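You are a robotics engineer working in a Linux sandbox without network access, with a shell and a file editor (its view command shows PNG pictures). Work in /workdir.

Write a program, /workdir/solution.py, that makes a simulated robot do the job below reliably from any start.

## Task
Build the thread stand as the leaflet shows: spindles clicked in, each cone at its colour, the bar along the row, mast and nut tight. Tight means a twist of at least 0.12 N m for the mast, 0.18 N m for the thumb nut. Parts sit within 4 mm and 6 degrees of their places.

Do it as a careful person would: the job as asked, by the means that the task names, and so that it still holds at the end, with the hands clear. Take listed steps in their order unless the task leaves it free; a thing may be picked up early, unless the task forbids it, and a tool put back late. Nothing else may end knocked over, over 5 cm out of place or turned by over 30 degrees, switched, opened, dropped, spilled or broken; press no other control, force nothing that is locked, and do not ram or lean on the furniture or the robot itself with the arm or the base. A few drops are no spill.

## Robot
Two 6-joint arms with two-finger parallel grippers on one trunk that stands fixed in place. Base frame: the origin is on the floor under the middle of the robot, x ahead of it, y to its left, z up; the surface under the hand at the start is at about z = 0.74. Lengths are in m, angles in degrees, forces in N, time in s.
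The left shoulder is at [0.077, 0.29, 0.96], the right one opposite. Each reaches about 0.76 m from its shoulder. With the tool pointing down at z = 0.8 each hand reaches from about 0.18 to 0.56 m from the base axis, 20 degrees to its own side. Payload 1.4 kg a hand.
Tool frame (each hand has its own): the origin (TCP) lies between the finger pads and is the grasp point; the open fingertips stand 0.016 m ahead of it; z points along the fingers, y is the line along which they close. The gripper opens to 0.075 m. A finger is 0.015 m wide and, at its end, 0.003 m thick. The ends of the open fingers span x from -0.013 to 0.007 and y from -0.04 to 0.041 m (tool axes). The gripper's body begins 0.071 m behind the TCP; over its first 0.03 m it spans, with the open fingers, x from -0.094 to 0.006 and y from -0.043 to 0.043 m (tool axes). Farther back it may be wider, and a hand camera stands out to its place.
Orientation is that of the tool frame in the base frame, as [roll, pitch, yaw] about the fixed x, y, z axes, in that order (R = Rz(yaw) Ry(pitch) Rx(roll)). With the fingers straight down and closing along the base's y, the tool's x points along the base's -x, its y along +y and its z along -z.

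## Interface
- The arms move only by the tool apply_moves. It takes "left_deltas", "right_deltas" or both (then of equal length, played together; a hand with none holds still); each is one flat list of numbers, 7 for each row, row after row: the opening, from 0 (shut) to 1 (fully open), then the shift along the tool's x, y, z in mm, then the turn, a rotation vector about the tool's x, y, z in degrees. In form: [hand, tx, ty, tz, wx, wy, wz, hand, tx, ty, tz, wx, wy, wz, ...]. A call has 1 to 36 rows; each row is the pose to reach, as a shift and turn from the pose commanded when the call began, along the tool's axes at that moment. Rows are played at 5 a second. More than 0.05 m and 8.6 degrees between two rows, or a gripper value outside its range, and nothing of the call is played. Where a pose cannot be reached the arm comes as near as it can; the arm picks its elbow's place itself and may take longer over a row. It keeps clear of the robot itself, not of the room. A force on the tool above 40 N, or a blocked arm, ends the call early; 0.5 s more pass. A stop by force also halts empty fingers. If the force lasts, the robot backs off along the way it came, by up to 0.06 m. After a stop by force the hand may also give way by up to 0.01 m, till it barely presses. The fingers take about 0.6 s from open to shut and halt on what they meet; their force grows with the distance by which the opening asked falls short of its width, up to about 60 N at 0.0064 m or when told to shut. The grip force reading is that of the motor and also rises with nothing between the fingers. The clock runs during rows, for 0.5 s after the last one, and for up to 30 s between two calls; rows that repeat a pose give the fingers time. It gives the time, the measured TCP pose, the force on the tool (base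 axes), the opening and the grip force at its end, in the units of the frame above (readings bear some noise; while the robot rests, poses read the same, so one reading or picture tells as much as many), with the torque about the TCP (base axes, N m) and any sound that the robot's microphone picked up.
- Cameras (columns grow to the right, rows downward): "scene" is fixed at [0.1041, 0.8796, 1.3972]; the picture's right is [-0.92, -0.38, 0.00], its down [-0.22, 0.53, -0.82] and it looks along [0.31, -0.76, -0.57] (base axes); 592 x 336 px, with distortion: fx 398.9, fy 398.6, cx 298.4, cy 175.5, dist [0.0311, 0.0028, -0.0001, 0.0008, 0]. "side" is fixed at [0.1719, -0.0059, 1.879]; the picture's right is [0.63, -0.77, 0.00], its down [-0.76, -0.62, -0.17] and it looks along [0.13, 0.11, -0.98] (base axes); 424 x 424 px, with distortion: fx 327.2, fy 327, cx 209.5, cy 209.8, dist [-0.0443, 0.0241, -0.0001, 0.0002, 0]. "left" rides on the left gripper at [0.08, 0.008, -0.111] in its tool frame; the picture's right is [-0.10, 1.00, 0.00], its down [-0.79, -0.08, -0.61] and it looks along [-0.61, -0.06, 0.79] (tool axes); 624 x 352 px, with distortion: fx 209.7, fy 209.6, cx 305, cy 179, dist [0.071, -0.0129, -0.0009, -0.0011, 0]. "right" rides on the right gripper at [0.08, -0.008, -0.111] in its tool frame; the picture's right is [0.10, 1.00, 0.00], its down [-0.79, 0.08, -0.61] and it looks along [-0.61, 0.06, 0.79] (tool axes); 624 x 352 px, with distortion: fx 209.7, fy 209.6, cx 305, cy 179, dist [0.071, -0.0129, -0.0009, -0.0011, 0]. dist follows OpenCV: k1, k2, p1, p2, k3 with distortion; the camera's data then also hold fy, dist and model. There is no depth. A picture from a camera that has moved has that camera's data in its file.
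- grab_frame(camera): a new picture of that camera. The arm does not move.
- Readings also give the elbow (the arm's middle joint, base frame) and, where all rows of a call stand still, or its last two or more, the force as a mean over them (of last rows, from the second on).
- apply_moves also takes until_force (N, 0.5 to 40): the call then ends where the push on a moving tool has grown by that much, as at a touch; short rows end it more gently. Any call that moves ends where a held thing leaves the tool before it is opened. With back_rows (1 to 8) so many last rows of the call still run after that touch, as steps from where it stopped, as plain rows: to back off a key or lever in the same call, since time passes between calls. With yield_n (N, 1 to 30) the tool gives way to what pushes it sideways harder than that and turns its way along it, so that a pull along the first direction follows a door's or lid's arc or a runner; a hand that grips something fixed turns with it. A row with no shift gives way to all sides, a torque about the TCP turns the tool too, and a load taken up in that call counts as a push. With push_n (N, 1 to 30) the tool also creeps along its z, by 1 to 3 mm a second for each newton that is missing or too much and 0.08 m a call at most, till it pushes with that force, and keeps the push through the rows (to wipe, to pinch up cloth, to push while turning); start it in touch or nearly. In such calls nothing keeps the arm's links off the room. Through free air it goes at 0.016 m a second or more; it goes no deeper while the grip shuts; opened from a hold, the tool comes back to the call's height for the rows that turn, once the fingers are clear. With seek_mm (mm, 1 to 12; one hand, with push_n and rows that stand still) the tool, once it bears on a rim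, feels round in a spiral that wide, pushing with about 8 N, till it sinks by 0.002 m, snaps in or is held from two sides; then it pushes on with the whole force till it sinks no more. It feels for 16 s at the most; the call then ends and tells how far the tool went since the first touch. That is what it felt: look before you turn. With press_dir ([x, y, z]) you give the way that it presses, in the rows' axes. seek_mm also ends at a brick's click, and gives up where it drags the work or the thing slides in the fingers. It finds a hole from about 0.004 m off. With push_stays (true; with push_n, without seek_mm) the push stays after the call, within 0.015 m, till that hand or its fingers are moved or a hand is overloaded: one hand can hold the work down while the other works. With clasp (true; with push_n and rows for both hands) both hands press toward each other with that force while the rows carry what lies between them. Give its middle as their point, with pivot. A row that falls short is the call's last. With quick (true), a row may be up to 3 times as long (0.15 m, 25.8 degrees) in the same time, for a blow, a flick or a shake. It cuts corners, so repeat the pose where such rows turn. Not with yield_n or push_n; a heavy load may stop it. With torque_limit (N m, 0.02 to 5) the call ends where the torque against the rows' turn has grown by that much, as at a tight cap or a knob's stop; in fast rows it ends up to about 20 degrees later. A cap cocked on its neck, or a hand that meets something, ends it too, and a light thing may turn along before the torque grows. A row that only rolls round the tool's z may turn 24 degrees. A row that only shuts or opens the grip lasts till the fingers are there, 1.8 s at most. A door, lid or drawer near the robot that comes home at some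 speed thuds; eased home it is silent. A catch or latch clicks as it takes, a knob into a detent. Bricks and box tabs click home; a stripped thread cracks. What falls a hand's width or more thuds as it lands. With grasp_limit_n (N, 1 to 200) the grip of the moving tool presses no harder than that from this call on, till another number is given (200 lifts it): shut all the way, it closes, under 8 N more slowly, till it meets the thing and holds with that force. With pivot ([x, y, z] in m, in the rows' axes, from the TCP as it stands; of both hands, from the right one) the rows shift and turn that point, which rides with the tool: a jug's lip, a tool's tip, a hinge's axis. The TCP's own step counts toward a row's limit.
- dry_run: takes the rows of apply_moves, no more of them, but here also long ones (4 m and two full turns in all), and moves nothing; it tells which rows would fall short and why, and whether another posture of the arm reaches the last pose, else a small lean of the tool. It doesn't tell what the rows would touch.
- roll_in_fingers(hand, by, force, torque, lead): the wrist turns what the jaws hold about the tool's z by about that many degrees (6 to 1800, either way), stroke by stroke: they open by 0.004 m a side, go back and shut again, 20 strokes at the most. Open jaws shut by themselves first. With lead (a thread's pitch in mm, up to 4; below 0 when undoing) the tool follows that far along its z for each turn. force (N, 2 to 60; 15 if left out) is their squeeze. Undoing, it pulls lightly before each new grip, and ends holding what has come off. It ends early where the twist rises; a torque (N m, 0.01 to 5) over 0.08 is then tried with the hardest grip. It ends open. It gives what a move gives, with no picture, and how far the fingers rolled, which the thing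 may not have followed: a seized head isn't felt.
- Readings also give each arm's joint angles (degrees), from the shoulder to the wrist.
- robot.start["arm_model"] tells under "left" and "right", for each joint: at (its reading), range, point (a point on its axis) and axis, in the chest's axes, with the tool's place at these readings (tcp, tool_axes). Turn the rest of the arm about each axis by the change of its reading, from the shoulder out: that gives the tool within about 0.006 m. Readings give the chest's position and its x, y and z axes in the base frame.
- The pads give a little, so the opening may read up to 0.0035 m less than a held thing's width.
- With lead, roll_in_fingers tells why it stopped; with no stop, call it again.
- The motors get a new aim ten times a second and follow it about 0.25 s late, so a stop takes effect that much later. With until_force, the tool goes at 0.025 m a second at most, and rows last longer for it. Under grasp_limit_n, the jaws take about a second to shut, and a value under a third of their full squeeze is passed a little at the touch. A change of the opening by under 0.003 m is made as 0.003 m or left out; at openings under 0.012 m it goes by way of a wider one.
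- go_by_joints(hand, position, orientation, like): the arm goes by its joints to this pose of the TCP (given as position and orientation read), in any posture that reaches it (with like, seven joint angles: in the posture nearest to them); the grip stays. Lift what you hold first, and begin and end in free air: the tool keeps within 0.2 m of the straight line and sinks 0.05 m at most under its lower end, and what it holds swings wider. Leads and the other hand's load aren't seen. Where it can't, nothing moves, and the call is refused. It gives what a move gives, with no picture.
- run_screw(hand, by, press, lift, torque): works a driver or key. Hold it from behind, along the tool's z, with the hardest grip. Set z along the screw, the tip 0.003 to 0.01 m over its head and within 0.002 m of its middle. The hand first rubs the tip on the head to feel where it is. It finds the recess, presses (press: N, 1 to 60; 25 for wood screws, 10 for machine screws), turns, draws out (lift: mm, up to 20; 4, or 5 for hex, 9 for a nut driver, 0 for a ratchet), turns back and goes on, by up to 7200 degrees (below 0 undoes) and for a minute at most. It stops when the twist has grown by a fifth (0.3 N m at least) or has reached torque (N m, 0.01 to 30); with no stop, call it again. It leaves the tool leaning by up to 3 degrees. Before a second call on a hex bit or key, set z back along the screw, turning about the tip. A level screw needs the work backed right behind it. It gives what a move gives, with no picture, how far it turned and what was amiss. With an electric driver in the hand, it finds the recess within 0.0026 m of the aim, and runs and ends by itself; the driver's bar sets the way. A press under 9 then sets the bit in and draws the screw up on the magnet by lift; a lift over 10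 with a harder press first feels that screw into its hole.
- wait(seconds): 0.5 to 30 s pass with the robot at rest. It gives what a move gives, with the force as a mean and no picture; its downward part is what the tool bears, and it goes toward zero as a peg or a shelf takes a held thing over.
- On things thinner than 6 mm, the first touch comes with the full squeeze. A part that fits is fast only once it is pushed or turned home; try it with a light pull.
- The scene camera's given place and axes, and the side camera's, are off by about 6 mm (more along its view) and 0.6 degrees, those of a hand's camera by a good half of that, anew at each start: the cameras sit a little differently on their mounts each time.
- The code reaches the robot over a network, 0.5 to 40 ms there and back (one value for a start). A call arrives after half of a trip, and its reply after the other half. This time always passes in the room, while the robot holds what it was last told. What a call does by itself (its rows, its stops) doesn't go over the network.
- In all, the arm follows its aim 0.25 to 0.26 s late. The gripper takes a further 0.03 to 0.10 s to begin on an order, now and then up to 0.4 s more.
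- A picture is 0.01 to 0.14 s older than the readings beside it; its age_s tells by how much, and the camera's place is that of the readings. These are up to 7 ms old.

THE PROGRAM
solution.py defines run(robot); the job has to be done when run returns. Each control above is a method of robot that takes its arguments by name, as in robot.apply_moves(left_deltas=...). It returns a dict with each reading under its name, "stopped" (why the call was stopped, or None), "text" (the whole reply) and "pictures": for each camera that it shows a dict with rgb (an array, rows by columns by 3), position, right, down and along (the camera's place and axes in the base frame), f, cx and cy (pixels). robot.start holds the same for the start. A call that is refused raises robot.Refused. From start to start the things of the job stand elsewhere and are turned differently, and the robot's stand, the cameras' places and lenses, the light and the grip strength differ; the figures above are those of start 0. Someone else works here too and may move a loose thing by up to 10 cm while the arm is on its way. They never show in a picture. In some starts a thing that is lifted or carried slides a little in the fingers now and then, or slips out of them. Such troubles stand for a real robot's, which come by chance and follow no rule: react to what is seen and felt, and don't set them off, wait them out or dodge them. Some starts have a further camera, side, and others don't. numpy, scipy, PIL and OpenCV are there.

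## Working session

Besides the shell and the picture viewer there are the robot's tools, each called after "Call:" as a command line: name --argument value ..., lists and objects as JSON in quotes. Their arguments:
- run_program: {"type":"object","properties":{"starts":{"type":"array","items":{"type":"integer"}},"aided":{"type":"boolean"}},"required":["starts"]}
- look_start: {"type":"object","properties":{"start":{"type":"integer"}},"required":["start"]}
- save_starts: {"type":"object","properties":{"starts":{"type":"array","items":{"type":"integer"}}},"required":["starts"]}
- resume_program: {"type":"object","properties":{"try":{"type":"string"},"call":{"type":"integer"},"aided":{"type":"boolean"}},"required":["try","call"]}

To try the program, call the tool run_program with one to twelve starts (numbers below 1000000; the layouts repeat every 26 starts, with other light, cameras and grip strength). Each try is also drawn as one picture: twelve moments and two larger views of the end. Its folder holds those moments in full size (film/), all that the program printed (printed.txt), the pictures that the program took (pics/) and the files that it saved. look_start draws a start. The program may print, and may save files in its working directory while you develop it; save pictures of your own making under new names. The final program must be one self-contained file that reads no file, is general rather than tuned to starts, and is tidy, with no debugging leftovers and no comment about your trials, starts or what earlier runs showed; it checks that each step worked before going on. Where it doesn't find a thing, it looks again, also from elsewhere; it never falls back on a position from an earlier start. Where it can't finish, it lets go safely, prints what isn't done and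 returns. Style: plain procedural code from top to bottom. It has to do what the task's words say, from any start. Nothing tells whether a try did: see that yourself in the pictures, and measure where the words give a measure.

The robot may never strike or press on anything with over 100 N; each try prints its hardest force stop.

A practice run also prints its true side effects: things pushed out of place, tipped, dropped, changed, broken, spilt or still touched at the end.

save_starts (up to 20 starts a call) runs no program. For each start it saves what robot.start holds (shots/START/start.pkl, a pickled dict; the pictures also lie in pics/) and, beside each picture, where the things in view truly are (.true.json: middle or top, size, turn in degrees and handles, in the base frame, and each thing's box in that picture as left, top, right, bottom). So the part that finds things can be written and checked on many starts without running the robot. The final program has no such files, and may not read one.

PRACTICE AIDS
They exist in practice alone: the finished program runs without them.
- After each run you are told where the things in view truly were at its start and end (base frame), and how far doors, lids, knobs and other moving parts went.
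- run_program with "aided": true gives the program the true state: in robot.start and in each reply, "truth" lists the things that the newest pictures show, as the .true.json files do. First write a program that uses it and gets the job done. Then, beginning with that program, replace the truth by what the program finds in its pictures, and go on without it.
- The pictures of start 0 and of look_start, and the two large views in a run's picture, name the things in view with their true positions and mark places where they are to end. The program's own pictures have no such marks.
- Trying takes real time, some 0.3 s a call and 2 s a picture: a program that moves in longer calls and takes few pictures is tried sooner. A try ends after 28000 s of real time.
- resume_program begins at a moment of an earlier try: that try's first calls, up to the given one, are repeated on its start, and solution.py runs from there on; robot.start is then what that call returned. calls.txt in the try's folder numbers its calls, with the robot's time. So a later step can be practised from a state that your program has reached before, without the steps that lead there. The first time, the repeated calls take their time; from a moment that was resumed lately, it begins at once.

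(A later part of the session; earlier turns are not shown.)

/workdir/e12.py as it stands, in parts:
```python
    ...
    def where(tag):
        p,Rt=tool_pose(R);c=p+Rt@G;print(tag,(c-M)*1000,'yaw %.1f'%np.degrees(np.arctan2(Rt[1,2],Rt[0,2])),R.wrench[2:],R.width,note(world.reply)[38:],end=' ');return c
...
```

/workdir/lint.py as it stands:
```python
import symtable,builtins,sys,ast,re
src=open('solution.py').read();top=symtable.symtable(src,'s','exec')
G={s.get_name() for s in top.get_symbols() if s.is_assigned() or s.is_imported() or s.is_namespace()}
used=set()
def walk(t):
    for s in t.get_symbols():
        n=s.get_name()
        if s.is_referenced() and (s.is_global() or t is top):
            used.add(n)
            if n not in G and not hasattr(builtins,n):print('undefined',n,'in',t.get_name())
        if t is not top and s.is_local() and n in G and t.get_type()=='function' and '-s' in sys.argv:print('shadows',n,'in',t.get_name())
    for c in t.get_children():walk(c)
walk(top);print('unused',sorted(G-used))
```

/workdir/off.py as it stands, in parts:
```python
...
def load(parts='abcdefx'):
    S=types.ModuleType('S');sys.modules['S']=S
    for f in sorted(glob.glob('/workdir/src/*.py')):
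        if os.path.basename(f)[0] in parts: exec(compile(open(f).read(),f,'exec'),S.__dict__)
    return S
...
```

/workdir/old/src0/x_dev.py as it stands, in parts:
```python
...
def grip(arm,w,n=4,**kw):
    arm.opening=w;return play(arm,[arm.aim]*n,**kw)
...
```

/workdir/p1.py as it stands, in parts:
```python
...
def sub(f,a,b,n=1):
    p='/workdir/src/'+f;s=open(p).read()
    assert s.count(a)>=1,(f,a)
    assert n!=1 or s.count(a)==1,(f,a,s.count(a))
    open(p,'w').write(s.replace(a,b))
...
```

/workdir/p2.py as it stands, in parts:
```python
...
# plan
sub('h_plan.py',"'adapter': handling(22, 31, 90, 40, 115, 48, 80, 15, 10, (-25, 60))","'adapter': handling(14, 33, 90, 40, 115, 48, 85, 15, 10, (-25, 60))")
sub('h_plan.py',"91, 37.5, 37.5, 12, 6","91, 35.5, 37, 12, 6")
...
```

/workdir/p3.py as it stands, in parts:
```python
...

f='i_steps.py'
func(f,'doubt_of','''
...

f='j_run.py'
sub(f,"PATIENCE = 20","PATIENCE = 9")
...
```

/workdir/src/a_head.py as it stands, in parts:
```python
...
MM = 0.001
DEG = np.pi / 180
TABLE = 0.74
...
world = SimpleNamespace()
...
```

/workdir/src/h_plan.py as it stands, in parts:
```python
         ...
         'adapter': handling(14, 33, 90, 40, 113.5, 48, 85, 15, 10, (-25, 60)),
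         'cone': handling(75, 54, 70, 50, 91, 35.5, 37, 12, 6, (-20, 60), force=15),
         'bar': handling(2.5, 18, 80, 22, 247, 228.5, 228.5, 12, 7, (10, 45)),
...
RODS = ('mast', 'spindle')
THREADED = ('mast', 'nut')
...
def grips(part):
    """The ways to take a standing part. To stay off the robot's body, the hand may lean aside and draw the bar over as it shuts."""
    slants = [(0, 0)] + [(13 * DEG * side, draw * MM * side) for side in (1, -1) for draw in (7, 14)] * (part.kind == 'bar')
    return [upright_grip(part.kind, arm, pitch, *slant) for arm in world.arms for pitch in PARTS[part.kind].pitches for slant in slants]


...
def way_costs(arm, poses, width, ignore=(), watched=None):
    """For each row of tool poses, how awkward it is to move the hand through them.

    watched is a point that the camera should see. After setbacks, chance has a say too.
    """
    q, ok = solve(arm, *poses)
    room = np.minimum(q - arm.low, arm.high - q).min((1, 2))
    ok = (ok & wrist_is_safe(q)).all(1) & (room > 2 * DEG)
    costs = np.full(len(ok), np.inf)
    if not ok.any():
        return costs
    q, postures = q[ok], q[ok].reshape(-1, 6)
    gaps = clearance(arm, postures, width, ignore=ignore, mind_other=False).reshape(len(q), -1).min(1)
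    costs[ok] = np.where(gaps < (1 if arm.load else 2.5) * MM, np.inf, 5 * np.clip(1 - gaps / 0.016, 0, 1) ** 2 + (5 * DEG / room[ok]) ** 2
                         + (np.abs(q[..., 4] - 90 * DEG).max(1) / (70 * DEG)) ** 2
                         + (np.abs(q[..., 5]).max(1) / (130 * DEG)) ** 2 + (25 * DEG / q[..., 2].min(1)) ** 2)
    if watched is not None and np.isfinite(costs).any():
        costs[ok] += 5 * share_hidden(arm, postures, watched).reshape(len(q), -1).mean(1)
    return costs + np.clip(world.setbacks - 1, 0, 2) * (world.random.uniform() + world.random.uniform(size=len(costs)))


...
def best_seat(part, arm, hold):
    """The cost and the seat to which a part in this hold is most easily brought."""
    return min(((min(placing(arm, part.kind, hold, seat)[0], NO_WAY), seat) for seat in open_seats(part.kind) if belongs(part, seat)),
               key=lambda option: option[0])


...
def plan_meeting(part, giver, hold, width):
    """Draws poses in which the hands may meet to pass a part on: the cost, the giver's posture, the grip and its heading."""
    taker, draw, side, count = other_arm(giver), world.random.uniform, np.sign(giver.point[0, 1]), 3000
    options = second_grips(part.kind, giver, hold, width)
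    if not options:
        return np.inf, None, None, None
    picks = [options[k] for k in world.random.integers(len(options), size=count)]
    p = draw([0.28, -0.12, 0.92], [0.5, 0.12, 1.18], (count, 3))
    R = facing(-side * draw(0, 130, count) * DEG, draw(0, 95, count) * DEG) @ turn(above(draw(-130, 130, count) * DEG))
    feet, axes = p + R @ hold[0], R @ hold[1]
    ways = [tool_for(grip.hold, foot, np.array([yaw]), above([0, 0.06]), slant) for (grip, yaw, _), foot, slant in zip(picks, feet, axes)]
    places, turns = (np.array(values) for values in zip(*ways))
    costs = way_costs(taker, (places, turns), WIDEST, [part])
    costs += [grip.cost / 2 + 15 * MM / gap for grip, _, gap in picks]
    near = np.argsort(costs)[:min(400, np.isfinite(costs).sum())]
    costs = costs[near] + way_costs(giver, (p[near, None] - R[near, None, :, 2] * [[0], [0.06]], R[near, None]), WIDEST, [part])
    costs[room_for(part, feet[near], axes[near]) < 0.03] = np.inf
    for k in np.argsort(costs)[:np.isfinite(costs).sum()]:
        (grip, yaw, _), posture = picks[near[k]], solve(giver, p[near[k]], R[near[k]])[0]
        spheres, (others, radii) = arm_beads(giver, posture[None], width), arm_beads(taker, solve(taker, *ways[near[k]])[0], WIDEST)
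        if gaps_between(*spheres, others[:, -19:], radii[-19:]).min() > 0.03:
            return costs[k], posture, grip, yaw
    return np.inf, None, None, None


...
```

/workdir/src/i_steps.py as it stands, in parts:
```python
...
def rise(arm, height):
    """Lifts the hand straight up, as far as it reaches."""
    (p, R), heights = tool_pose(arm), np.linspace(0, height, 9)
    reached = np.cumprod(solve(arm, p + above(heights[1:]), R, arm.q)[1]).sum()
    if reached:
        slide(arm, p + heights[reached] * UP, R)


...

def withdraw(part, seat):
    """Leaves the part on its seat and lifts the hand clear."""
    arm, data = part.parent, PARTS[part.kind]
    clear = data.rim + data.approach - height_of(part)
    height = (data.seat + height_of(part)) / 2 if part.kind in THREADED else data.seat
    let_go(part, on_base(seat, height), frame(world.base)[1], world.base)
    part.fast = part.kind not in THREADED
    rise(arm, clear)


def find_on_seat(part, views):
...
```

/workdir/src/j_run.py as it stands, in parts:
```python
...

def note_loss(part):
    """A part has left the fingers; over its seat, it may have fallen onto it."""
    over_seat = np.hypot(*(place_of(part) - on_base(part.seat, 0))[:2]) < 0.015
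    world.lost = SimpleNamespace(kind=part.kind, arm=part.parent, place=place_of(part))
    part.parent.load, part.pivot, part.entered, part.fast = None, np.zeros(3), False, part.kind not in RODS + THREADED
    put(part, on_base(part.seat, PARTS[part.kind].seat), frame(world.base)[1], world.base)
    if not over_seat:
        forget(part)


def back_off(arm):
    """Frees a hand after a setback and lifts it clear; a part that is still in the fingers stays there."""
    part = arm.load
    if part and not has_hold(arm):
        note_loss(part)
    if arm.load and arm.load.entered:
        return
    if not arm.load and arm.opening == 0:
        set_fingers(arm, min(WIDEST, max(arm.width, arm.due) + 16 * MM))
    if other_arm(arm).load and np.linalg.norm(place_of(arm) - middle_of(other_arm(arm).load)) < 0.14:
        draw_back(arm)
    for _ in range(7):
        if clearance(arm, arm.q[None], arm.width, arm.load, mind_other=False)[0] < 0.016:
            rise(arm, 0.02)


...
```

```bash
cd /workdir; cat src/g_survey.py; cat m_fall.py; cat src/x_dev.py
```

```text
# ---------------------------------------------------------------- survey and calibration

FIXED = 1e-6
ON_TABLE = np.array([8 * MM, 8 * MM, FIXED, FIXED, FIXED, 2 * DEG])
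FALLEN = np.array([3 * MM, 8 * MM, 8 * MM, 4 * DEG, 3 * DEG, 0.4 * DEG])
TUMBLED = np.array([6 * MM, 6 * MM, 6 * MM, 8 * DEG, 8 * DEG, 3 * DEG])
# The tilts (degrees) at which a part may come to rest; under 45 it leans on something.
TILTS = {'mast': [90], 'spindle': [0, 92], 'dish': [0, 14, 27], 'adapter': [0, 94, 180], 'cone': [0, 93], 'bar': [0],
         'nut': [0, 90, 180]}
# Tool x, y, z, yaw and pitch (degrees) from which the left hand surveys its side; the right one mirrors them.
OUTLOOKS = np.array([(0.24, 0.47, 1.0, 0, 3), (0.32, 0.50, 0.99, -55, 22), (0.36, 0.30, 1.0, -10, 8),
                     (0.26, 0.24, 1.0, -5, 3), (0.26, 0.08, 1.02, -12, 12), (0.38, 0.10, 1.06, -25, 25),
                     (0.30, 0.0, 1.06, -75, 27), (0.30, 0.20, 0.98, 70, 14)])
WANTED = [('rack', None, 1), ('bar', None, 1), *(('cone', colour, 1) for colour in COLOURS), ('dish', None, 4),
          ('adapter', None, 4), ('nut', None, 1)]


def calibrate(views, reaches):
    """Fits joint offsets, camera mounts and the base's pose to these pictures; returns those that show the base."""
    base = world.base
    free = [(base.slack, [0.05, 0.05, FIXED, FIXED, FIXED, 6 * DEG]), (base.bias, 0.3)]
    sightings = [(view, [base]) for view in views]
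    for arm in world.arms:
        free += [(arm.zero, 2.2 * DEG), (arm.shift, 10 * MM), (arm.camera.slack, [3.5 * MM] * 3 + [0.35 * DEG] * 3)]
        sightings += [(view, fingers_of(arm, view.stances[arm.name].width)) for view in views if view.arm is arm][:2]
    free += [(view.stances[view.arm.name].play, PLAY) for view in views]
    found = fit(sightings, free, reaches)
    return [view for view in views if support(found, base, view) > 0.4]


def shows_base(view):
    return len(visible_edges(view, world.base, screens(view.arm, view.stances)).pixels) > 70


def find_base(views):
    """Finds the base plate in each arm's pictures and makes both arms agree on where it is."""
    world.base, anchors = None, []
    for arm in world.arms:
        own = [view for view in views if view.arm is arm]
        balance(arm, own)
        own.sort(key=lambda view: -table_pixels(view, 0)[1][(np.abs(GRID - [0.4, 0.04]) < [0.1, 0.25]).all(2)].clip(0, 1).sum())
        seen, view = max(((spot(chart([view]), 'base')[0], view) for view in own[:4]), key=lambda pair: pair[0].score)
        if seen.score < 0.15:
            raise Setback(f'the {arm.name} camera does not find the base')
        world.base = world.base or seen
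        p, R, _ = frame(world.base)
        swing = yaw_of(R) - yaw_of(seen.R)
        foot = arm.point[0] + arm.shift
        arm.zero[0] += swing * arm.axis[0, 2]
        arm.shift += p - foot - posed(swing, 0) @ (seen.place - foot)
        anchors.append(view)
        calibrate(anchors, (12, 6, 5, 4, 3, 2))
    return calibrate([view for view in views if shows_base(view)], (26, 6, 4, 3, 2))


def level(thing):
    """Takes over a thing's fitted place and heading, with the thing standing upright at its old height."""
    p, R, _ = frame(thing)
    put(thing, [p[0], p[1], thing.place[2]], posed(yaw_of(R), 0))


def viewpoints(arm, target, distances, elevations, skews, margin):
    """The free postures with the target in the clear part of the picture, and the camera's place in each."""
    around, distance, elevation, skew, below = (values.ravel() for values in np.meshgrid(
        np.arange(0, 360, 15) * DEG, distances, np.array(elevations) * DEG, np.array(skews) * DEG, [14 * DEG, 25 * DEG]))
    eyes = target + distance[:, None] * np.c_[np.cos(elevation) * np.cos(around), np.cos(elevation) * np.sin(around),
                                              np.sin(elevation)]
    R = facing(around + np.pi + skew, 52.4 * DEG - elevation + below)
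    q, ok = solve(arm, eyes - R @ arm.camera.place, R)
    ok &= wrist_is_safe(q) & (q > arm.low + 3 * DEG).all(1) & (q < arm.high - 3 * DEG).all(1)
    ok[ok] = clearance(arm, q[ok], WIDEST, arm.load) > margin
    return q[ok], eyes[ok]


def look_from(arm, postures):
    """Takes a picture from each of these postures that can be reached, and parks the arm."""
    views = []
    for q in postures:
        try:
            travel(arm, q)
        except Setback as setback:
            print(f'a view is left out: {setback}')
            continue
        views.append(look(arm))
    park(arm)
    return views


def look_round(scatter):
    """Pictures of the whole table from above all that may stand on it."""
    for arm in sorted(world.arms, key=lambda arm: -abs(tool_pose(arm)[0][1])):
        park(arm)
    zone = make_thing('zone', [0.4, 0, TABLE])
    world.things.append(zone)
    views = []
    try:
        for arm in world.arms:
            side = np.sign(arm.point[0, 1])
            poses = OUTLOOKS + scatter * world.random.uniform(-1, 1, OUTLOOKS.shape) * [0.03, 0.06, 0, 15, 0]
            q, ok = solve(arm, poses[:, :3] * [1, side, 1], facing(poses[:, 3] * side * DEG, poses[:, 4] * DEG))
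            views += look_from(arm, q[ok & (clearance(arm, q, WIDEST, arm.load) > 0.02)])
    finally:
        forget(zone)
    return views


def look_closely(arm, target, count, distances=(0.24, 0.3)):
    """Pictures of a place from postures that differ as much as they can."""
    q, _ = viewpoints(arm, target, distances, [35, 50, 65], [0], 0.035)
    chosen = [arm.q]
    for _ in range(min(count, len(q))):
        chosen.append(q[np.linalg.norm(q[:, None] - chosen, axis=2).min(1).argmax()])
    return look_from(arm, sorted(chosen[1:], key=lambda posture: posture[5]))


def refine(views, things):
    """Sharpens the places of things that stand on the table; returns how well the pictures bear each out."""
    sightings = [(view, things) for view in views]
    free = [(thing.slack, ON_TABLE) for thing in things] + [(view.stances[view.arm.name].play, PLAY) for view in views]
    found = fit(sightings, free, (5, 3, 2))
    for thing in things:
        level(thing)
    return [support(found, thing) for thing in things]


def fill_rack(views, rack, counts):
    """Finds out in which of the rack's holes the mast and the spindles stand."""
    holes = list(np.arange(-2, 3) * 45 * MM)
    for kind in ('mast', 'spindle'):
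        rods = [make_thing(kind, [x, 0, 10 * MM], parent=rack) for x in holes] if counts[kind] else []
        for rod in rods:
            found = fit([(view, [rod]) for view in views], [(rod.slack, [1.5 * MM] * 3 + [0.5 * DEG] * 3)], (3, 2))
            rod.score = support(found, rod)
            rod.slack[:] = 0
        say(kind, 'in rack', np.array([rod.score for rod in rods]))  # DEV
        for rod in sorted(rods, key=lambda rod: -rod.score)[:counts[kind]]:
            if rod.score > 0.4:
                world.things.append(rod)
                holes.remove(rod.place[0])


def is_placed(thing):
    return thing is not world.base and root_of(thing) is world.base


def take_stock(views):
    """Replaces what is known of the loose things by what these pictures show."""
    dev_snapshot('stock', views)  # DEV
    kept = [thing for thing in world.things if is_placed(thing) or any(thing is arm.load for arm in world.arms)]
    rests, maps = things_of('rest'), chart(views)
    world.things, world.table = [world.base] + kept, table_edges(maps('free', 0))
    if refine(views, [world.base])[0] < 0.5:
        seen = spot(maps, 'base')[0]
        put(world.base, seen.place, seen.R)
        refine(views, [world.base])
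    world.things += [leaflet for leaflet in spot(maps, 'leaflet') if leaflet.score > 0.6]
    loose = []
    for kind, colour, count in WANTED:
        count -= sum(thing.kind == kind and thing.colour == colour for thing in kept)
        known, lifts = (world.things + loose, (0, 14)) if kind == 'bar' else (world.things + loose + rests, (0,))
        loose += [thing for thing in spot(maps, kind, colour, count, known, lifts) if thing.score > (0.4 if kind == 'nut' else 0.55)]
    world.things += loose
    for thing, borne in zip(loose, refine(views, loose)):
        thing.borne = borne
        say('  ', thing.kind, thing.colour, place_of(thing) * 1000, 'score %.2f borne %.2f' % (thing.score, borne))  # DEV
        if borne < (0.28 if thing.kind == 'cone' else 0.42):
            forget(thing)
        elif thing.kind == 'bar' and thing.place[2] > TABLE:
            rests = [make_thing('rest', [*thing.place[:2], TABLE], thing.R)]
    world.things += rests
    for rack in things_of('rack'):
        fill_rack(views, rack, {'mast': 1 - len(things_of('mast')), 'spindle': 4 - len(things_of('spindle'))})


def first_survey(scatter):
    """Finds the base, calibrates both arms on it from afar and from close by, and finds all the parts."""
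    world.things = [make_thing('zone', [0.4, 0, TABLE])]
    for arm in world.arms:
        arm.zero[:], arm.shift[:], arm.camera.slack[:] = 0, 0, 0
    views = look_round(scatter)
    world.things = []
    showing = calibrate(find_base(views), (3, 2, 1.5))
    take_stock(views)
    close = [view for arm in world.arms for view in look_closely(arm, place_of(world.base), 4)]
    showing = calibrate(showing + [view for view in close if shows_base(view)], (10, 4, 2.5, 1.5, 1.5))
    if min(sum(view.arm is arm for view in showing) for arm in world.arms) < 3:
        raise Setback('the base is not seen well enough to calibrate the arms')
    say('calibrated', len(showing), [(a.zero / DEG, a.shift * 1000, a.camera.slack[:3] * 1000) for a in world.arms])  # DEV
    level(world.base)
    take_stock(views + close)
    world.first_views, world.calibrated = views, True


def ground_under(place):
    """The height of the table, or of the base or the rack where they lie under a place."""
    point = np.array([[*place[:2], TABLE + 5 * MM]])
    return TABLE + max([SOLIDS[thing.kind][0].corners[:, 2].max() for thing in things_of('base') + things_of('rack')
                        if gaps_to(thing, point, np.array(0.0))[0] < 0], default=0)


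def lift_of(part):
    """How far a loose part's lowest point is above the table."""
    return part.place[2] + (CORNERS[part.kind] @ part.R[2]).min() - TABLE


def poses_near(guess):
    """The ways in which a part may stand, lean or lie about a guessed pose."""
    middle, R = middle_of(guess), frame(guess)[1]
    if guess.kind in RODS + ('bar',):
        along = R[:, int(guess.kind in RODS) * 2] * np.ptp(CORNERS[guess.kind]) / 14
        return [centred(guess, middle + shift * along, R @ flip) for shift in (0, -1, 1, -2, 2)
                for flip in [np.eye(3), posed(0, np.pi)][:1 + (guess.kind in RODS)]]
    poses = [centred(guess, middle, posed(yaw * DEG, tilt * DEG), TABLE + lift * MM) for tilt in TILTS[guess.kind]
             for yaw in range(0, 360 if tilt % 180 else 1, 30 if tilt > 45 else 60) for lift in ([0] if 0 < tilt < 45 else [0, 12, 23])]
    return [centred(guess, middle, R)] + [
        part for part in poses if lift_of(part) < MM or room_for(part, part.place - lift_of(part) * UP, part.R) < 0.01]


def weigh(part, views, reach):
    """Fits a part to pictures from the pose that it has, and notes how well they bear it out."""
    plays = [view.stances[view.arm.name].play for view in views]
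    before = np.array(plays)
    free = [(part.slack, TUMBLED)] + [(play, 2 * PLAY + 0.1 * DEG) for play in plays]
    found = fit([(view, [part]) for view in views], free, (reach, 4, 3, 2))
    part.score, part.shown = merit(found), sum(edges.weights.sum() for edges in found) + 6
    part.borne = part.score / part.shown + 0.4 * bool(found)
    for play, old in zip(plays, before):
        play[:] = old
    put(part, *frame(part)[:2])
    return part


def come_to_rest(part):
    """The part resting flat, if it nearly does; else as it leans, which is unlikely where nothing is there to lean on."""
    middle, (yaw, tilt) = middle_of(part), leaning_of(part.R)
    flat = min(TILTS[part.kind], key=lambda flat: abs(flat * DEG - tilt) + (0 < flat < 45)) * DEG
    spin = posed(yaw_of(part.R) - yaw, 0) if tilt < 45 * DEG else np.eye(3)
    resting, doubt = centred(part, middle, posed(yaw, flat) @ spin, ground_under(middle)), 0
    if abs(flat - tilt) > 1.5 * DEG + 7 * MM / np.ptp(CORNERS[part.kind]) or not -0.01 < middle[2] - middle_of(resting)[2] < 5 * MM:
        resting, lift = centred(part, middle, posed(yaw, tilt) @ spin), lift_of(part)
        resting.place[2] -= min(lift, 0)
        doubt = 0.04 + 0.15 * (room_for(resting, resting.place, resting.R) > 8 * MM or not -5 * MM < lift < 0.045)
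    resting.borne = part.borne - doubt
    resting.score = (resting.borne - 0.4) * part.shown
    return resting


def likeliest_pose(views, guess, reach):
    """The part as it best fits the nearest pictures about a guessed pose."""
    views = [view for view in views if len(visible_edges(view, guess, screens(view.arm, view.stances)).pixels) > 8]
    views = sorted(views, key=lambda view: np.linalg.norm(frame(view.arm.camera, view.stances)[0] - middle_of(guess)))[:5]
    poses = sorted((weigh(part, views, reach) for part in poses_near(guess)), key=lambda part: -part.score)
    for part in poses[:3] * 2:
        shift = world.random.normal(0, [MM, MM, 0.04 * np.ptp(CORNERS[part.kind][:, 2])])
        poses.append(weigh(centred(part, middle_of(part) + part.R @ shift, part.R), views, 5))
    poses = [come_to_rest(part) for part in poses]
    part = max(poses, key=lambda part: part.score)
    say('   pose', part.kind, (middle_of(guess) * 1000).round(), '%.2f' % getattr(guess, 'score', 0), '->', (middle_of(part) * 1000).round(), (np.array(leaning_of(part.R)) / DEG).round(), 'borne %.2f' % part.borne, ' '.join('%.0f(%.0f,%.0f)' % (p.score, *np.array(leaning_of(p.R)) / DEG) for p in sorted(poses, key=lambda p: -p.score)[:5]))  # DEV
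    return part


def look_at(place, count):
    """Close pictures of a place by the nearer hand."""
    arm = min(world.arms, key=lambda arm: np.linalg.norm(place - arm.point[0]))
    return look_closely(arm, place, count, (0.17, 0.2)) or look_closely(arm, place, count)


def examine(views, part):
    """Looks closely at a part that is not made out for sure, and keeps it as it then seems, if it is there at all."""
    views += look_at(middle_of(part), 4)
    forget(part)
    dev_snapshot('examine', views, part)  # DEV
    part = likeliest_pose(views, part, 12)
    if part.borne > (0.3 if part.kind == 'cone' else 0.45) and room_for(part, part.place, part.R) > -0.015:
        world.things.append(part)


def seek_fallen(views, earlier):
    """Examines the loose parts that are not as they were earlier, and seeks the missing ones, also among other things."""
    dev_snapshot('seek', views, earlier)  # DEV
    for part in [thing for thing in world.things if thing.kind in ('dish', 'adapter', 'cone', 'nut') and thing.parent is None]:
        if not any(old.kind == part.kind and old.R[2, 2] > 0.995 and np.linalg.norm(old.place - part.place) < 0.008 for old in earlier):
            examine(views, part)
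    for kind, colour, count in [('mast', None, 1), ('spindle', None, 4)] + WANTED[1:]:
        def missing():
            return count - sum(thing.kind == kind and thing.colour == colour for thing in world.things)

        if missing() and world.lost and world.lost.kind == kind:
            views += look_closely(world.lost.arm, np.r_[world.lost.place[:2], TABLE], 4)
        if missing():
            like = make_thing(kind, np.zeros(3), colour=colour)
            dev_snapshot('missing', views, like)  # DEV
            parts = [likeliest_pose(views, guess, 12 if colour else 6) for guess in spot_fallen(views, like, missing() + 2)]
            for part in sorted(parts, key=lambda part: -part.score)[:missing() + 2]:
                if missing() and part.borne > 0.25 and room_for(part, part.place, part.R) > -0.015:
                    world.things.append(part)
                    examine(views, part)

START = int(os.getcwd().rpartition('start')[2])
RNG = np.random.default_rng(START + 1000 * SALT)
SEAT = int(RNG.integers(4))
DROP = {k: RNG.uniform() < 0.2 for k in KINDS}
DEV.patience = 3
_move_through, _open_seats, _slide, _run = move_through, open_seats, slide, run
ARMED, DECOYS = [], []
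_plan_next = plan_next


def plan_next(kind):
    global is_placed
    old = is_placed
    is_placed = lambda t: old(t) or any(t.kind == k and np.linalg.norm(place_of(t) - p) < 0.012 for k, p in DECOYS)
    try: return _plan_next(kind)
    finally: is_placed = old


def open_seats(kind):
    return [s for s in _open_seats(kind) if s[0] in (0, SEATS[SEAT, 0])]


def undone():
    return [kind for kind in ORDER if open_seats(kind) or not all(t.home for t in things_of(kind) if is_placed(t))]


class Wrapped:
    def __init__(s, r): s.r = r
    def __getattr__(s, n): return getattr(s.r, n)
    def apply_moves(s, **k):
        if not ARMED: return s.r.apply_moves(**k)
        arm = ARMED.pop(); key = arm.name + '_deltas'
        rows = np.array(k[key]).reshape(-1, 7); n = len(rows)
        at = int(RNG.integers(min(4, n - 1), max(n - 5, 5)))
        rows[at:, 0] = min(1, (arm.width + 0.009) / 0.075)
        rows = rows[:at + 3]; rows = np.vstack([rows, rows[-1], rows[-1]])
        reply = s.r.apply_moves(**{key: rows.ravel().tolist()})
        note(reply)
        say('DROP', arm.load.kind, 'row', at, n, place_of(arm.load) * 1000)
        arm.aim = arm.q.copy(); resync(arm)
        load, arm.load = arm.load, None
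        arm.opening = min(0.075, arm.width + 0.003)
        try: rise(arm, 0.03)
        finally: arm.load = load
        arm.width = 0.0; arm.opening = 0
        DECOYS.extend((t.kind, place_of(t)) for t in things_of(load.kind) if t is not load and not is_placed(t) and t.kind != 'cone')
        note_loss(load)
        raise Setback('dev drop')


def move_through(arm, postures):
    part = arm.load
    if part and part.kind in DROP and part.tries == 1 and not getattr(part, 'spot', None):
        DROP.pop(part.kind); ARMED.append(arm)
    return _move_through(arm, postures)


def slide(arm, *a, **k):
    part = arm.load
    if part and DROP.get(part.kind) and part.tries == 0 and not part.spot and not part.grip.tilt:
        DROP.pop(part.kind); ARMED.append(arm)
    return _slide(arm, *a, **k)


def main(robot):
    global ORDER, set_up
    robot = Wrapped(robot)
    _run(robot)
    if undone():
        failed = undone()[0]; say('FAILED', failed)
        tall = ('mast', 'bar', 'nut')
        ORDER = [k for k in ORDER if (k in tall) != (failed in tall)]
        set_up = lambda r: None; world.setbacks = 0
        if undone():
            recover(Setback('go on')); _run(robot)
            if undone(): say('FAILED', undone()[0])


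import pickle, time, traceback, io, builtins, weakref, os
np.set_printoptions(precision=2, suppress=True, linewidth=220)
PICS = {}
DEV = SimpleNamespace(on=True, echo=False, patience=5, pics=0, resume=None)


class Snap(pickle.Pickler):
    def persistent_id(self, obj):
        e = PICS.get(id(obj))
        if e and e[1]() is obj: return e[0]
        if obj is world.robot: return 'robot'


def dev_snapshot(tag, *what):
    if DEV.on:
        f = io.BytesIO(); Snap(f).dump((world, what))
        with open('log.pkl', 'ab') as o: pickle.dump((tag, getattr(world, 'calls', 0), f.getvalue()), o)


def dev_resume(robot):
    pass


def flush():
    say('cpu', time.process_time())


def dev_reply(r):
    world.calls = getattr(world, 'calls', 0) + 1
    t = ' | '.join(l for l in r['text'].split('\n') if not l.startswith(('left_', 'right_', 'chest', 'clock')) and 'joints allow' not in l)
    if DEV.on:
        with open('moves.pkl', 'ab') as o: pickle.dump((world.calls, [(a.aim, a.q, a.wrench, a.width, a.lag.copy()) for a in world.arms]), o)
    if r['stopped'] or 'reach' in t or 'heard' in t:
        say('!!', t[:200])


def dev_look(view, reply):
    world.calls = view.call = getattr(world, 'calls', 0) + 1
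    view.truth = reply.get('truth')
    PICS[id(view.rgb)] = (DEV.pics, weakref.ref(view.rgb)); DEV.pics += 1
    if view.truth and DEV.on:
        with open('truth.pkl', 'ab') as o: pickle.dump((world.calls, view.truth), o)


def say(*a):
    line = '%4d %6.1f ' % (getattr(world, 'calls', 0), getattr(world, 'clock', 0)) + ' '.join(str(x) for x in a)
    if DEV.on:
        with open('log.txt', 'a') as o: o.write(line + '\n')
    if DEV.echo: builtins.print(line)


def print(*a):
    say('PRINT', *a)
```

```bash
cd /workdir; cat p1.py | head -40; cat > /tmp/e.py <<'EOF'
from p1 import *
sub('j_run.py', """        note_loss(part)
    if arm.load and arm.load.entered:
        return
""", """        note_loss(part)
    elif part and part.entered:
        if world.setbacks < 3:
            return
        part.fast = part.kind not in RODS + THREADED
        withdraw(part, part.seat)
""")
sub('j_run.py', '''"""Frees a hand after a setback and lifts it clear; a part that is still in the fingers stays there."""''',
 '''"""Frees a hand after a setback and lifts it clear; it keeps its part, unless that stays stuck on its seat."""''')
sub('i_steps.py', """    part.fast = part.kind not in THREADED
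    rise(arm, clear)
""", """    rise(arm, clear)
""")
sub('i_steps.py', """    withdraw(part, seat)
    if part.fast:
""", """    part.fast = part.kind not in THREADED
    withdraw(part, seat)
    if part.fast:
""")
sub('h_plan.py', "(-20, 60), force=15)", "(-20, 60), force=200)")
sub('h_plan.py', """    costs += [grip.cost / 2 + 15 * MM / gap for grip, _, gap in picks]
""", """    holds = {(grip.pitch, grip.at): grip.hold for grip, _, _ in options}
    onward = {key: best_seat(part, taker, hold)[0] for key, hold in holds.items()}
    costs += [(grip.cost + onward[grip.pitch, grip.at]) / 2 + 15 * MM / gap for grip, _, gap in picks]
""")
sub('h_plan.py', """    costs[ok] = np.where(gaps < (1 if arm.load else 2.5) * MM, np.inf, 5 * np.clip(1 - gaps / 0.016, 0, 1) ** 2 + (5 * DEG / room[ok]) ** 2
""", """    least = ((1 if arm.load else 2.5) - np.clip(world.setbacks - 2, 0, 3)) * MM
    costs[ok] = np.where(gaps < least, np.inf, 5 * np.clip(1 - gaps / 0.016, 0, 1) ** 2 + (5 * DEG / room[ok]) ** 2
""")
sub('h_plan.py', "watched is a point that the camera should see. After setbacks, chance has a say too.", "watched is a point that the camera should see. After setbacks, less room will do, and chance has a say too.")
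sub('h_plan.py', """    slants = [(0, 0)] + [(13 * DEG * side, draw * MM * side) for side in (1, -1) for draw in (7, 14)] * (part.kind == 'bar')
""", """    on_rest = part.kind == 'bar' and part.place[2] > TABLE + 5 * MM
    slants = [(0, 0)] + [(13 * DEG * side, draw * MM * side) for side in (1, -1) for draw in (7, 14)] * int(on_rest)
""")
EOF
PYTHONPATH=. python3 /tmp/e.py; python3 build.py final; python3 lint.py; cat src/e_sight.py
```

```text
import re
def sub(f,a,b,n=1):
    p='/workdir/src/'+f;s=open(p).read()
    assert s.count(a)>=1,(f,a)
    assert n!=1 or s.count(a)==1,(f,a,s.count(a))
    open(p,'w').write(s.replace(a,b))
def func(f,name,new):
    p='/workdir/src/'+f;s=open(p).read()
    m=re.search(r'^def %s\(.*?(?=\n\n\n|\n*\Z)'%name,s,re.S|re.M);assert m,(f,name)
    if new is None: s=s[:m.start()].rstrip('\n')+s[m.end():]
    else: s=s[:m.start()]+new.strip('\n')+s[m.end():]
    open(p,'w').write(s)
2522 lines
unused ['finger', 'run']


# ---------------------------------------------------------------- pictures, and fitting outlines to them

PLAY = np.array([0.15, 0.05, 0.05, 0.08, 0.2, 0.2]) * DEG
FINGER_EDGE = np.array([(-37.4, 1.3, -20), (-7.1, -0.1, 14.2), (4.6, 0.3, 16.2), (5.7, 2.6, 15.7), (5.8, 7.5, -11.8),
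                        (5.9, 17, -35)]) * MM

# How red, green and blue step up from outside an edge to inside it; all zero where either way is possible.
STEPS = {'any': (0, 0, 0), 'dark': (-0.35, -0.35, -0.3), 'bright': (0.3, 0.3, 0.4), 'plate': (1, 0, -0.3),
         'wood': (1, 0, -0.8), 'brass': (0.6, 0.4, -1), 'yellow': (0.5, 0.5, -1), 'orange': (1, -0.5, -0.5),
         'teal': (-1, 0.5, 0.5), 'purple': (0.5, -1.2, 0.7)}
LABEL_STEPS = [(0.2, 0.2, -1), (0.5, -0.2, -0.8), (-1, 0, 0), (0, -1, 0)]

# Flat rectangles: step, middle x and y, half length, half width, height.
RECTANGLES = {
    'base': [(STEPS['plate'], 0, 0, 179.2, 49.6, 13)] + [
        (step, x, -39.3, 17.85, 6.85, 13) for step, x in zip(LABEL_STEPS, (-140, -56, 56, 140))],
    'rack': [(STEPS['wood'], 0, 0, 115, 30, 22)],
    'bar': [(STEPS['bright'], 0, 0, 158, 9, 8)]}
# Round bodies: step, radius and height below, radius and height above, which ends show, middle x and y.
ROUNDS = {
    'base': [('dark', 3.85, 28.5, 3.85, 28.5, 'both', x, 5.2) for x in (-140, -56, 0, 56, 140)],
    'bar': [('dark', 3.5, 8, 3.5, 8, 'both', 0, 0)] + [('dark', 2, 8.5, 2, 8.5, 'both', x, 0) for x in (-140, -56, 56, 140)],
    'spindle': [('any', 3.5, 18, 3.5, 96.5, 'top', 0, 0), ('any', 6.3, 15, 6.3, 15, 'both', 0, 0),
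                ('any', 3.6, 0.3, 3.6, 10, 'foot', 0, 0)],
    'mast': [('dark', 10.5, 185, 10.5, 211, 'both', 0, 0), ('any', 5.5, 24, 5.5, 180, '', 0, 0),
             ('any', 3, 215, 3, 229.5, 'top', 0, 0), ('any', 9.8, 11, 9.8, 17.8, 'both', 0, 0),
             ('any', 3.5, 0.3, 3.5, 9.5, 'foot', 0, 0)],
    'dish': [('dark', 33, 0, 33, 4, 'both', 0, 0)],
    'adapter': [('any', 17.5, 0, 14.5, 42, 'both', 0, 0)] + [('dark', 4, z, 4, z, 'both', 0, 0) for z in (0, 42)],
    'cone': [('colour', 30.5, 8, 25, 103, 'both', 0, 0), ('dark', 12.3, 113, 12.3, 113, 'both', 0, 0)],
    'nut': [('brass', 12.2, 5, 12.2, 16, 'both', 0, 0), ('brass', 7, 0, 7, 4, 'foot', 0, 0)] + [
        ('dark', 2.8, z, 2.8, z, 'both', 0, 0) for z in (0, 16)]}


def mount_camera(arm):
    picture = world.robot.start['pictures'][arm.name]
    p, R, _, _ = chain(arm, arm.q)
    left, _, right = np.linalg.svd(np.array([picture['right'], picture['down'], picture['along']]).T)
    arm.camera = make_thing('camera', R.T @ (picture['position'] - p), R.T @ left @ right, arm)
    arm.focal = np.array([picture['f'], picture.get('fy', picture['f'])])
    arm.centre = np.array([picture['cx'], picture['cy']])
    arm.dist = np.array(picture.get('dist', np.zeros(5)))
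    arm.gain = np.ones(3) / 150


def stances_now():
    return {arm.name: arm.stance for arm in world.arms}


def look(arm):
    reply = world.robot.grab_frame(camera=arm.name)
    view = SimpleNamespace(arm=arm, rgb=reply['pictures'][arm.name]['rgb'], stances=stances_now())
    dev_look(view, reply)  # DEV
    return view


def image_of(view):
    """The picture with the light and the colour cast evened out."""
    return (view.rgb * view.arm.gain).astype(np.float32)


def project(arm, points):
    """Pixels of points given in the camera's axes."""
    x, y = np.moveaxis(points[..., :2] / np.maximum(points[..., 2:], 0.2 * np.linalg.norm(points, axis=-1, keepdims=True)), -1, 0)
    k1, k2, p1, p2, _ = arm.dist
    r2 = np.minimum(x * x + y * y, 3.5)
    k = 1 + k1 * r2 + k2 * r2 * r2
    return np.stack([x * k + 2 * p1 * x * y + p2 * (r2 + 2 * x * x),
                     y * k + p1 * (r2 + 2 * y * y) + 2 * p2 * x * y], -1) * arm.focal + arm.centre


def sample(image, pixels):
    return cv2.remap(image, pixels.astype(np.float32), None, cv2.INTER_LINEAR, borderMode=cv2.BORDER_REPLICATE)


def edge_piece(points, inside, step, eye):
    """Resamples a polyline every few pixels: rows of point, direction, a point inside the shape, colour step, weight."""
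    along = np.r_[0, np.cumsum(np.linalg.norm(np.diff(unit(points - eye), axis=0), axis=1))]
    count = int(np.clip(along[-1] / 0.016, 2, 36))
    at = (np.arange(count) + 0.5)[:, None] / count * along[-1] + [-1e-4, 1e-4]
    before, after = np.stack([np.interp(at.T, along, column) for column in points.T], -1)
    return np.hstack([(before + after) / 2, unit(after - before), np.tile([*inside, *step, 1 / (1 + 0.1 * count)], (count, 1))])


def outline(thing, eye):
    """The edges that a thing shows to an eye, both in the thing's own axes."""
    pieces = []
    if thing.kind.startswith('finger'):
        edge = FINGER_EDGE * [1, 1 if thing.kind == 'finger+' else -1, 1]
        pieces += [edge_piece(edge[i:i + 2], edge[[0, 2, 5]].mean(0), STEPS['dark'], eye) for i in range(5)]
    for step, *size in RECTANGLES.get(thing.kind, []):
        x, y, length, width, z = np.array(size) * MM
        corners = [x, y, z] + np.array([[-1, -1, 0], [1, -1, 0], [1, 1, 0], [-1, 1, 0], [-1, -1, 0]]) * [length, width, 0]
        pieces += [edge_piece(np.linspace(a, b, 12), (x, y, z), step, eye) for a, b in zip(corners, corners[1:])]
    for step, r0, z0, r1, z1, ends, x, y in ROUNDS.get(thing.kind, []):
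        step = STEPS[thing.colour if step == 'colour' else step]
        r0, z0, r1, z1, x, y = np.array([r0, z0, r1, z1, x, y]) * MM
        heading = np.arctan2(eye[1] - y, eye[0] - x)
        radius_at_eye = r0 + (r1 - r0) * (eye[2] - z0) / max(z1 - z0, MM)
        half = np.arccos(np.clip(radius_at_eye / np.hypot(eye[0] - x, eye[1] - y), -0.95, 0.95))
        near, far = heading + np.linspace(-half, half, 17), heading + np.linspace(half, 2 * np.pi - half, 17)
        foot, top = (np.c_[x + r * np.cos(a), y + r * np.sin(a), np.full(17, z)] for r, z, a in (
            (r0, z0, near if eye[2] > z0 else far), (r1, z1, far if eye[2] > z1 else near)))
        lines = [foot] * (ends in ('foot', 'both')) + [top] * (ends in ('top', 'both'))
        if z1 - z0 > 5 * MM:
            lines += [np.linspace([x + r0 * np.cos(a), y + r0 * np.sin(a), z0],
                                  [x + r1 * np.cos(a), y + r1 * np.sin(a), z1], 12) for a in near[[0, -1]]]
        pieces += [edge_piece(line, (x, y, (z0 + z1) / 2), step, eye) for line in lines]
    return np.vstack(pieces)


def fingers_of(arm, width):
    return [make_thing(kind, [0, side * width / 2, 0], parent=arm) for kind, side in (('finger+', 1), ('finger-', -1))]


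def screens(arm, stances):
    """All that may stand in the way of this arm's camera, with its pose at these stances."""
    things = [thing for thing in world.things if thing.kind not in ('zone', 'leaflet')]
    things += [world.ledge, make_thing('palm', np.zeros(3), parent=other_arm(arm))]
    for each in world.arms:
        things += fingers_of(each, stances[each.name].width)
    return [(thing, *frame(thing, stances)[:2]) for thing in things]


def hidden(points, eye, blockers, owner=None):
    """Which points cannot be seen from the eye; the thing that they belong to counts a little smaller."""
    covered = np.zeros(len(points), bool)
    stop = 1 - 6 * MM / np.linalg.norm(points - eye, axis=1)
    for thing, p, R in blockers:
        origin, rays = (eye - p) @ R, (points - eye) @ R
        margin = -0.8 * MM if thing is owner else 1.2 * MM
        for shape in SOLIDS[thing.kind]:
            rate = rays @ shape.planes[:, :3].T + 1e-12
            crossing = (margin - shape.planes[:, 3] - shape.planes[:, :3] @ origin) / rate
            covered |= np.where(rate < 0, crossing, 0).max(1) < np.minimum(np.where(rate > 0, crossing, 1).min(1), stop)
    return covered


def visible_edges(view, thing, blockers):
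    """A thing's edges in a picture: pixel, outward normal, colour step, and how twists shift them along the normal."""
    eye, axes, camera_levers = frame(view.arm.camera, view.stances)
    p, R, levers = frame(thing, view.stances)
    edges = outline(thing, (eye - p) @ R)
    points = edges[:, :3] @ R.T + p
    seen = (points - eye) @ axes
    pixels = project(view.arm, seen)
    ok = (pixels > 3).all(1) & (pixels < np.array(view.rgb.shape[1::-1]) - 4).all(1) & (seen[:, 2] > 0.03)
    if not thing.kind.startswith('finger'):
        ok[ok] = ~hidden(points[ok], eye, blockers, thing)
    edges, points, seen, pixels = edges[ok], points[ok], seen[ok], pixels[ok]
    slopes = (project(view.arm, seen[:, None] + 1e-5 * axes) - pixels[:, None]) / 1e-5
    normals = unit(np.einsum('nk,nkp->np', edges[:, 3:6] @ R.T, slopes))[:, ::-1] * [1, -1]
    pull = np.einsum('nkp,np->nk', slopes, normals)
    outward = np.sign((pull * ((edges[:, :3] - edges[:, 6:9]) @ R.T)).sum(1))[:, None]
    pull = pull * outward
    return SimpleNamespace(view=view, thing=thing, pixels=pixels, normals=normals * outward, steps=edges[:, 9:12],
                           weights=edges[:, 12], plain=ok.sum() > min(30, len(ok) / 3), rows=np.c_[pull, np.cross(points, pull)],
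                           levers=levers + [(vector, -twists) for vector, twists in camera_levers])


def contrast(inside, outside, steps):
    """How well colours fit the two sides of edges; where any step will do, the inside must not be the gaudier."""
    change = inside - outside
    either = 0.6 * np.linalg.norm(change, axis=2) - 1.5 * (np.ptp(inside, axis=2) - np.ptp(outside, axis=2) - 0.06).clip(0)
    return np.where(steps.any(1)[:, None], np.einsum('nsc,nc->ns', change, steps), either)


def nearest_edges(image, edges, reach):
    """How far along its normal each edge truly lies, and how sure that is."""
    places = np.arange(-reach - 1.5, reach + 1.51, 0.5)
    line = edges.pixels[:, None] + edges.normals[:, None] * places[:, None]
    across = edges.normals[:, None, ::-1] * [0.8, -0.8]
    colours = (sample(image, line - across) + sample(image, line) + sample(image, line + across)) / 3
    strength = contrast((colours[:, :-4] + colours[:, 1:-3]) / 2, (colours[:, 3:-1] + colours[:, 4:]) / 2, edges.steps)
    middle = strength[:, 1:-1]
    peak = (middle >= strength[:, :-2]) & (middle > strength[:, 2:])
    best = np.argmax(peak * np.sqrt(np.clip(middle, 0, 0.4)) * (1 - 0.5 * (places[3:-3] / reach) ** 2), axis=1)
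    row = np.arange(len(best))
    a, b, c = (strength[row, best + k] for k in range(3))
    offset = places[3:-3][best] + 0.25 * (c - a) / np.maximum(2 * b - a - c, 1e-6)
    sureness = peak[row, best] * np.clip((b - 0.02) / 0.06, 0, 1)
    return np.where(sureness > 0, offset, 0), sureness


def best_shift(image, group, reach):
    """The shift in the picture that lays these edges on the most contrast."""
    pixels, normals, steps = (np.vstack([getattr(edges, name) for edges in group]) for name in ('pixels', 'normals', 'steps'))
    stride, gap = (1, 1.2) if reach < 20 else (2, 2)
    shifts = np.mgrid[-reach:reach + 1:stride, -reach:reach + 1:stride].reshape(2, -1).T
    moved = pixels[:, None] + shifts
    inside, outside = (sample(image, moved + side * gap * normals[:, None]) for side in (-1, 1))
    score = np.sqrt(np.clip(contrast(inside, outside, steps) - 0.02, 0, 0.25)).sum(0)
    return shifts[np.argmax(score * (1 - 0.12 * (shifts ** 2).sum(1) / reach ** 2))]


def root_of(thing):
    return root_of(thing.parent) if hasattr(thing.parent, 'kind') else thing


def fit(sightings, free, reaches=(12, 4, 2.5, 1.5, 1.5)):
    """Adjusts the free vectors, each given with its doubt, till the things' outlines lie on the pictures' edges.

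    sightings are pairs of a view and the things to look for in it. A reach over 6 pixels shifts whole outlines.
    Returns the edges, each with how well the picture bears it out.
    """
    if len(reaches) > 3 or len(free) > 1: dev_snapshot('fit', sightings, free, reaches)  # DEV
    free = list({id(vector): (vector, doubt) for vector, doubt in free}.values())
    ends = np.cumsum([0] + [len(vector) for vector, _ in free])
    columns = {id(vector): slice(a, b) for (vector, _), a, b in zip(free, ends, ends[1:])}
    firmness = 1 / np.concatenate([np.broadcast_to(doubt, len(vector)) for vector, doubt in free]) ** 2
    images = [image_of(view) for view, _ in sightings]
    for reach in reaches:
        found = []
        for (view, things), image in zip(sightings, images):
            blockers = screens(view.arm, view.stances)
            seen = [edges for edges in (visible_edges(view, thing, blockers) for thing in things) if len(edges.pixels)]
            shifts = {}
            for edges in seen:
                root = root_of(edges.thing)
                if reach <= 6:
                    edges.offset, edges.sureness = nearest_edges(image, edges, reach)
                    continue
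                if id(root) not in shifts:
                    shifts[id(root)] = best_shift(image, [e for e in seen if root_of(e.thing) is root], reach)
                edges.offset, edges.sureness = edges.normals @ shifts[id(root)], np.full(len(edges.pixels), 0.03)
            found += seen
        if not found:
            return []
        for edges in found:
            edges.offset = edges.offset - edges.thing.bias[0]
            edges.slopes = np.zeros((len(edges.rows), ends[-1]))
            for vector, effect in [(v, edges.rows @ twists) for v, twists in edges.levers] + [(edges.thing.bias, 1.0)]:
                if id(vector) in columns:
                    edges.slopes[:, columns[id(vector)]] += effect
        slopes = np.vstack([edges.slopes for edges in found])
        offsets = np.concatenate([edges.offset for edges in found])
        sureness = np.concatenate([edges.sureness * edges.weights for edges in found])
        now = np.concatenate([vector for vector, _ in free])
        change = np.zeros(len(now))
        for spread in np.array([2, 1, 0.5, 0.3, 0.3]) * reach:
            weighted = slopes.T * (sureness / 0.7 ** 2 / (1 + ((offsets - slopes @ change) / spread) ** 2))
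            change = np.linalg.solve(weighted @ slopes + np.diag(firmness), weighted @ offsets - firmness * now)
        for vector, _ in free:
            vector += change[columns[id(vector)]]
    for edges in found:
        edges.borne = edges.sureness * (np.abs(edges.offset - edges.slopes @ change) < 0.8)
    return found


def support(found, thing, view=None):
    """The share of a thing's visible outline that the pictures bear out."""
    borne = [edges.borne for edges in found if edges.thing is thing and (view is None or edges.view is view)]
    return sum(b.sum() for b in borne) / (sum(len(b) for b in borne) + 6)


def merit(found):
    """How far the edges that are borne out outweigh those that are not."""
    return sum((edges.borne - 0.4) @ edges.weights for edges in found)


def best_support(found, thing, views):
    """The support for a thing in the best of these pictures; nan if it is hidden in all of them."""
    return max((support(found, thing, edges.view) for edges in found
                if edges.thing is thing and edges.plain and any(edges.view is view for view in views)), default=np.nan)
```

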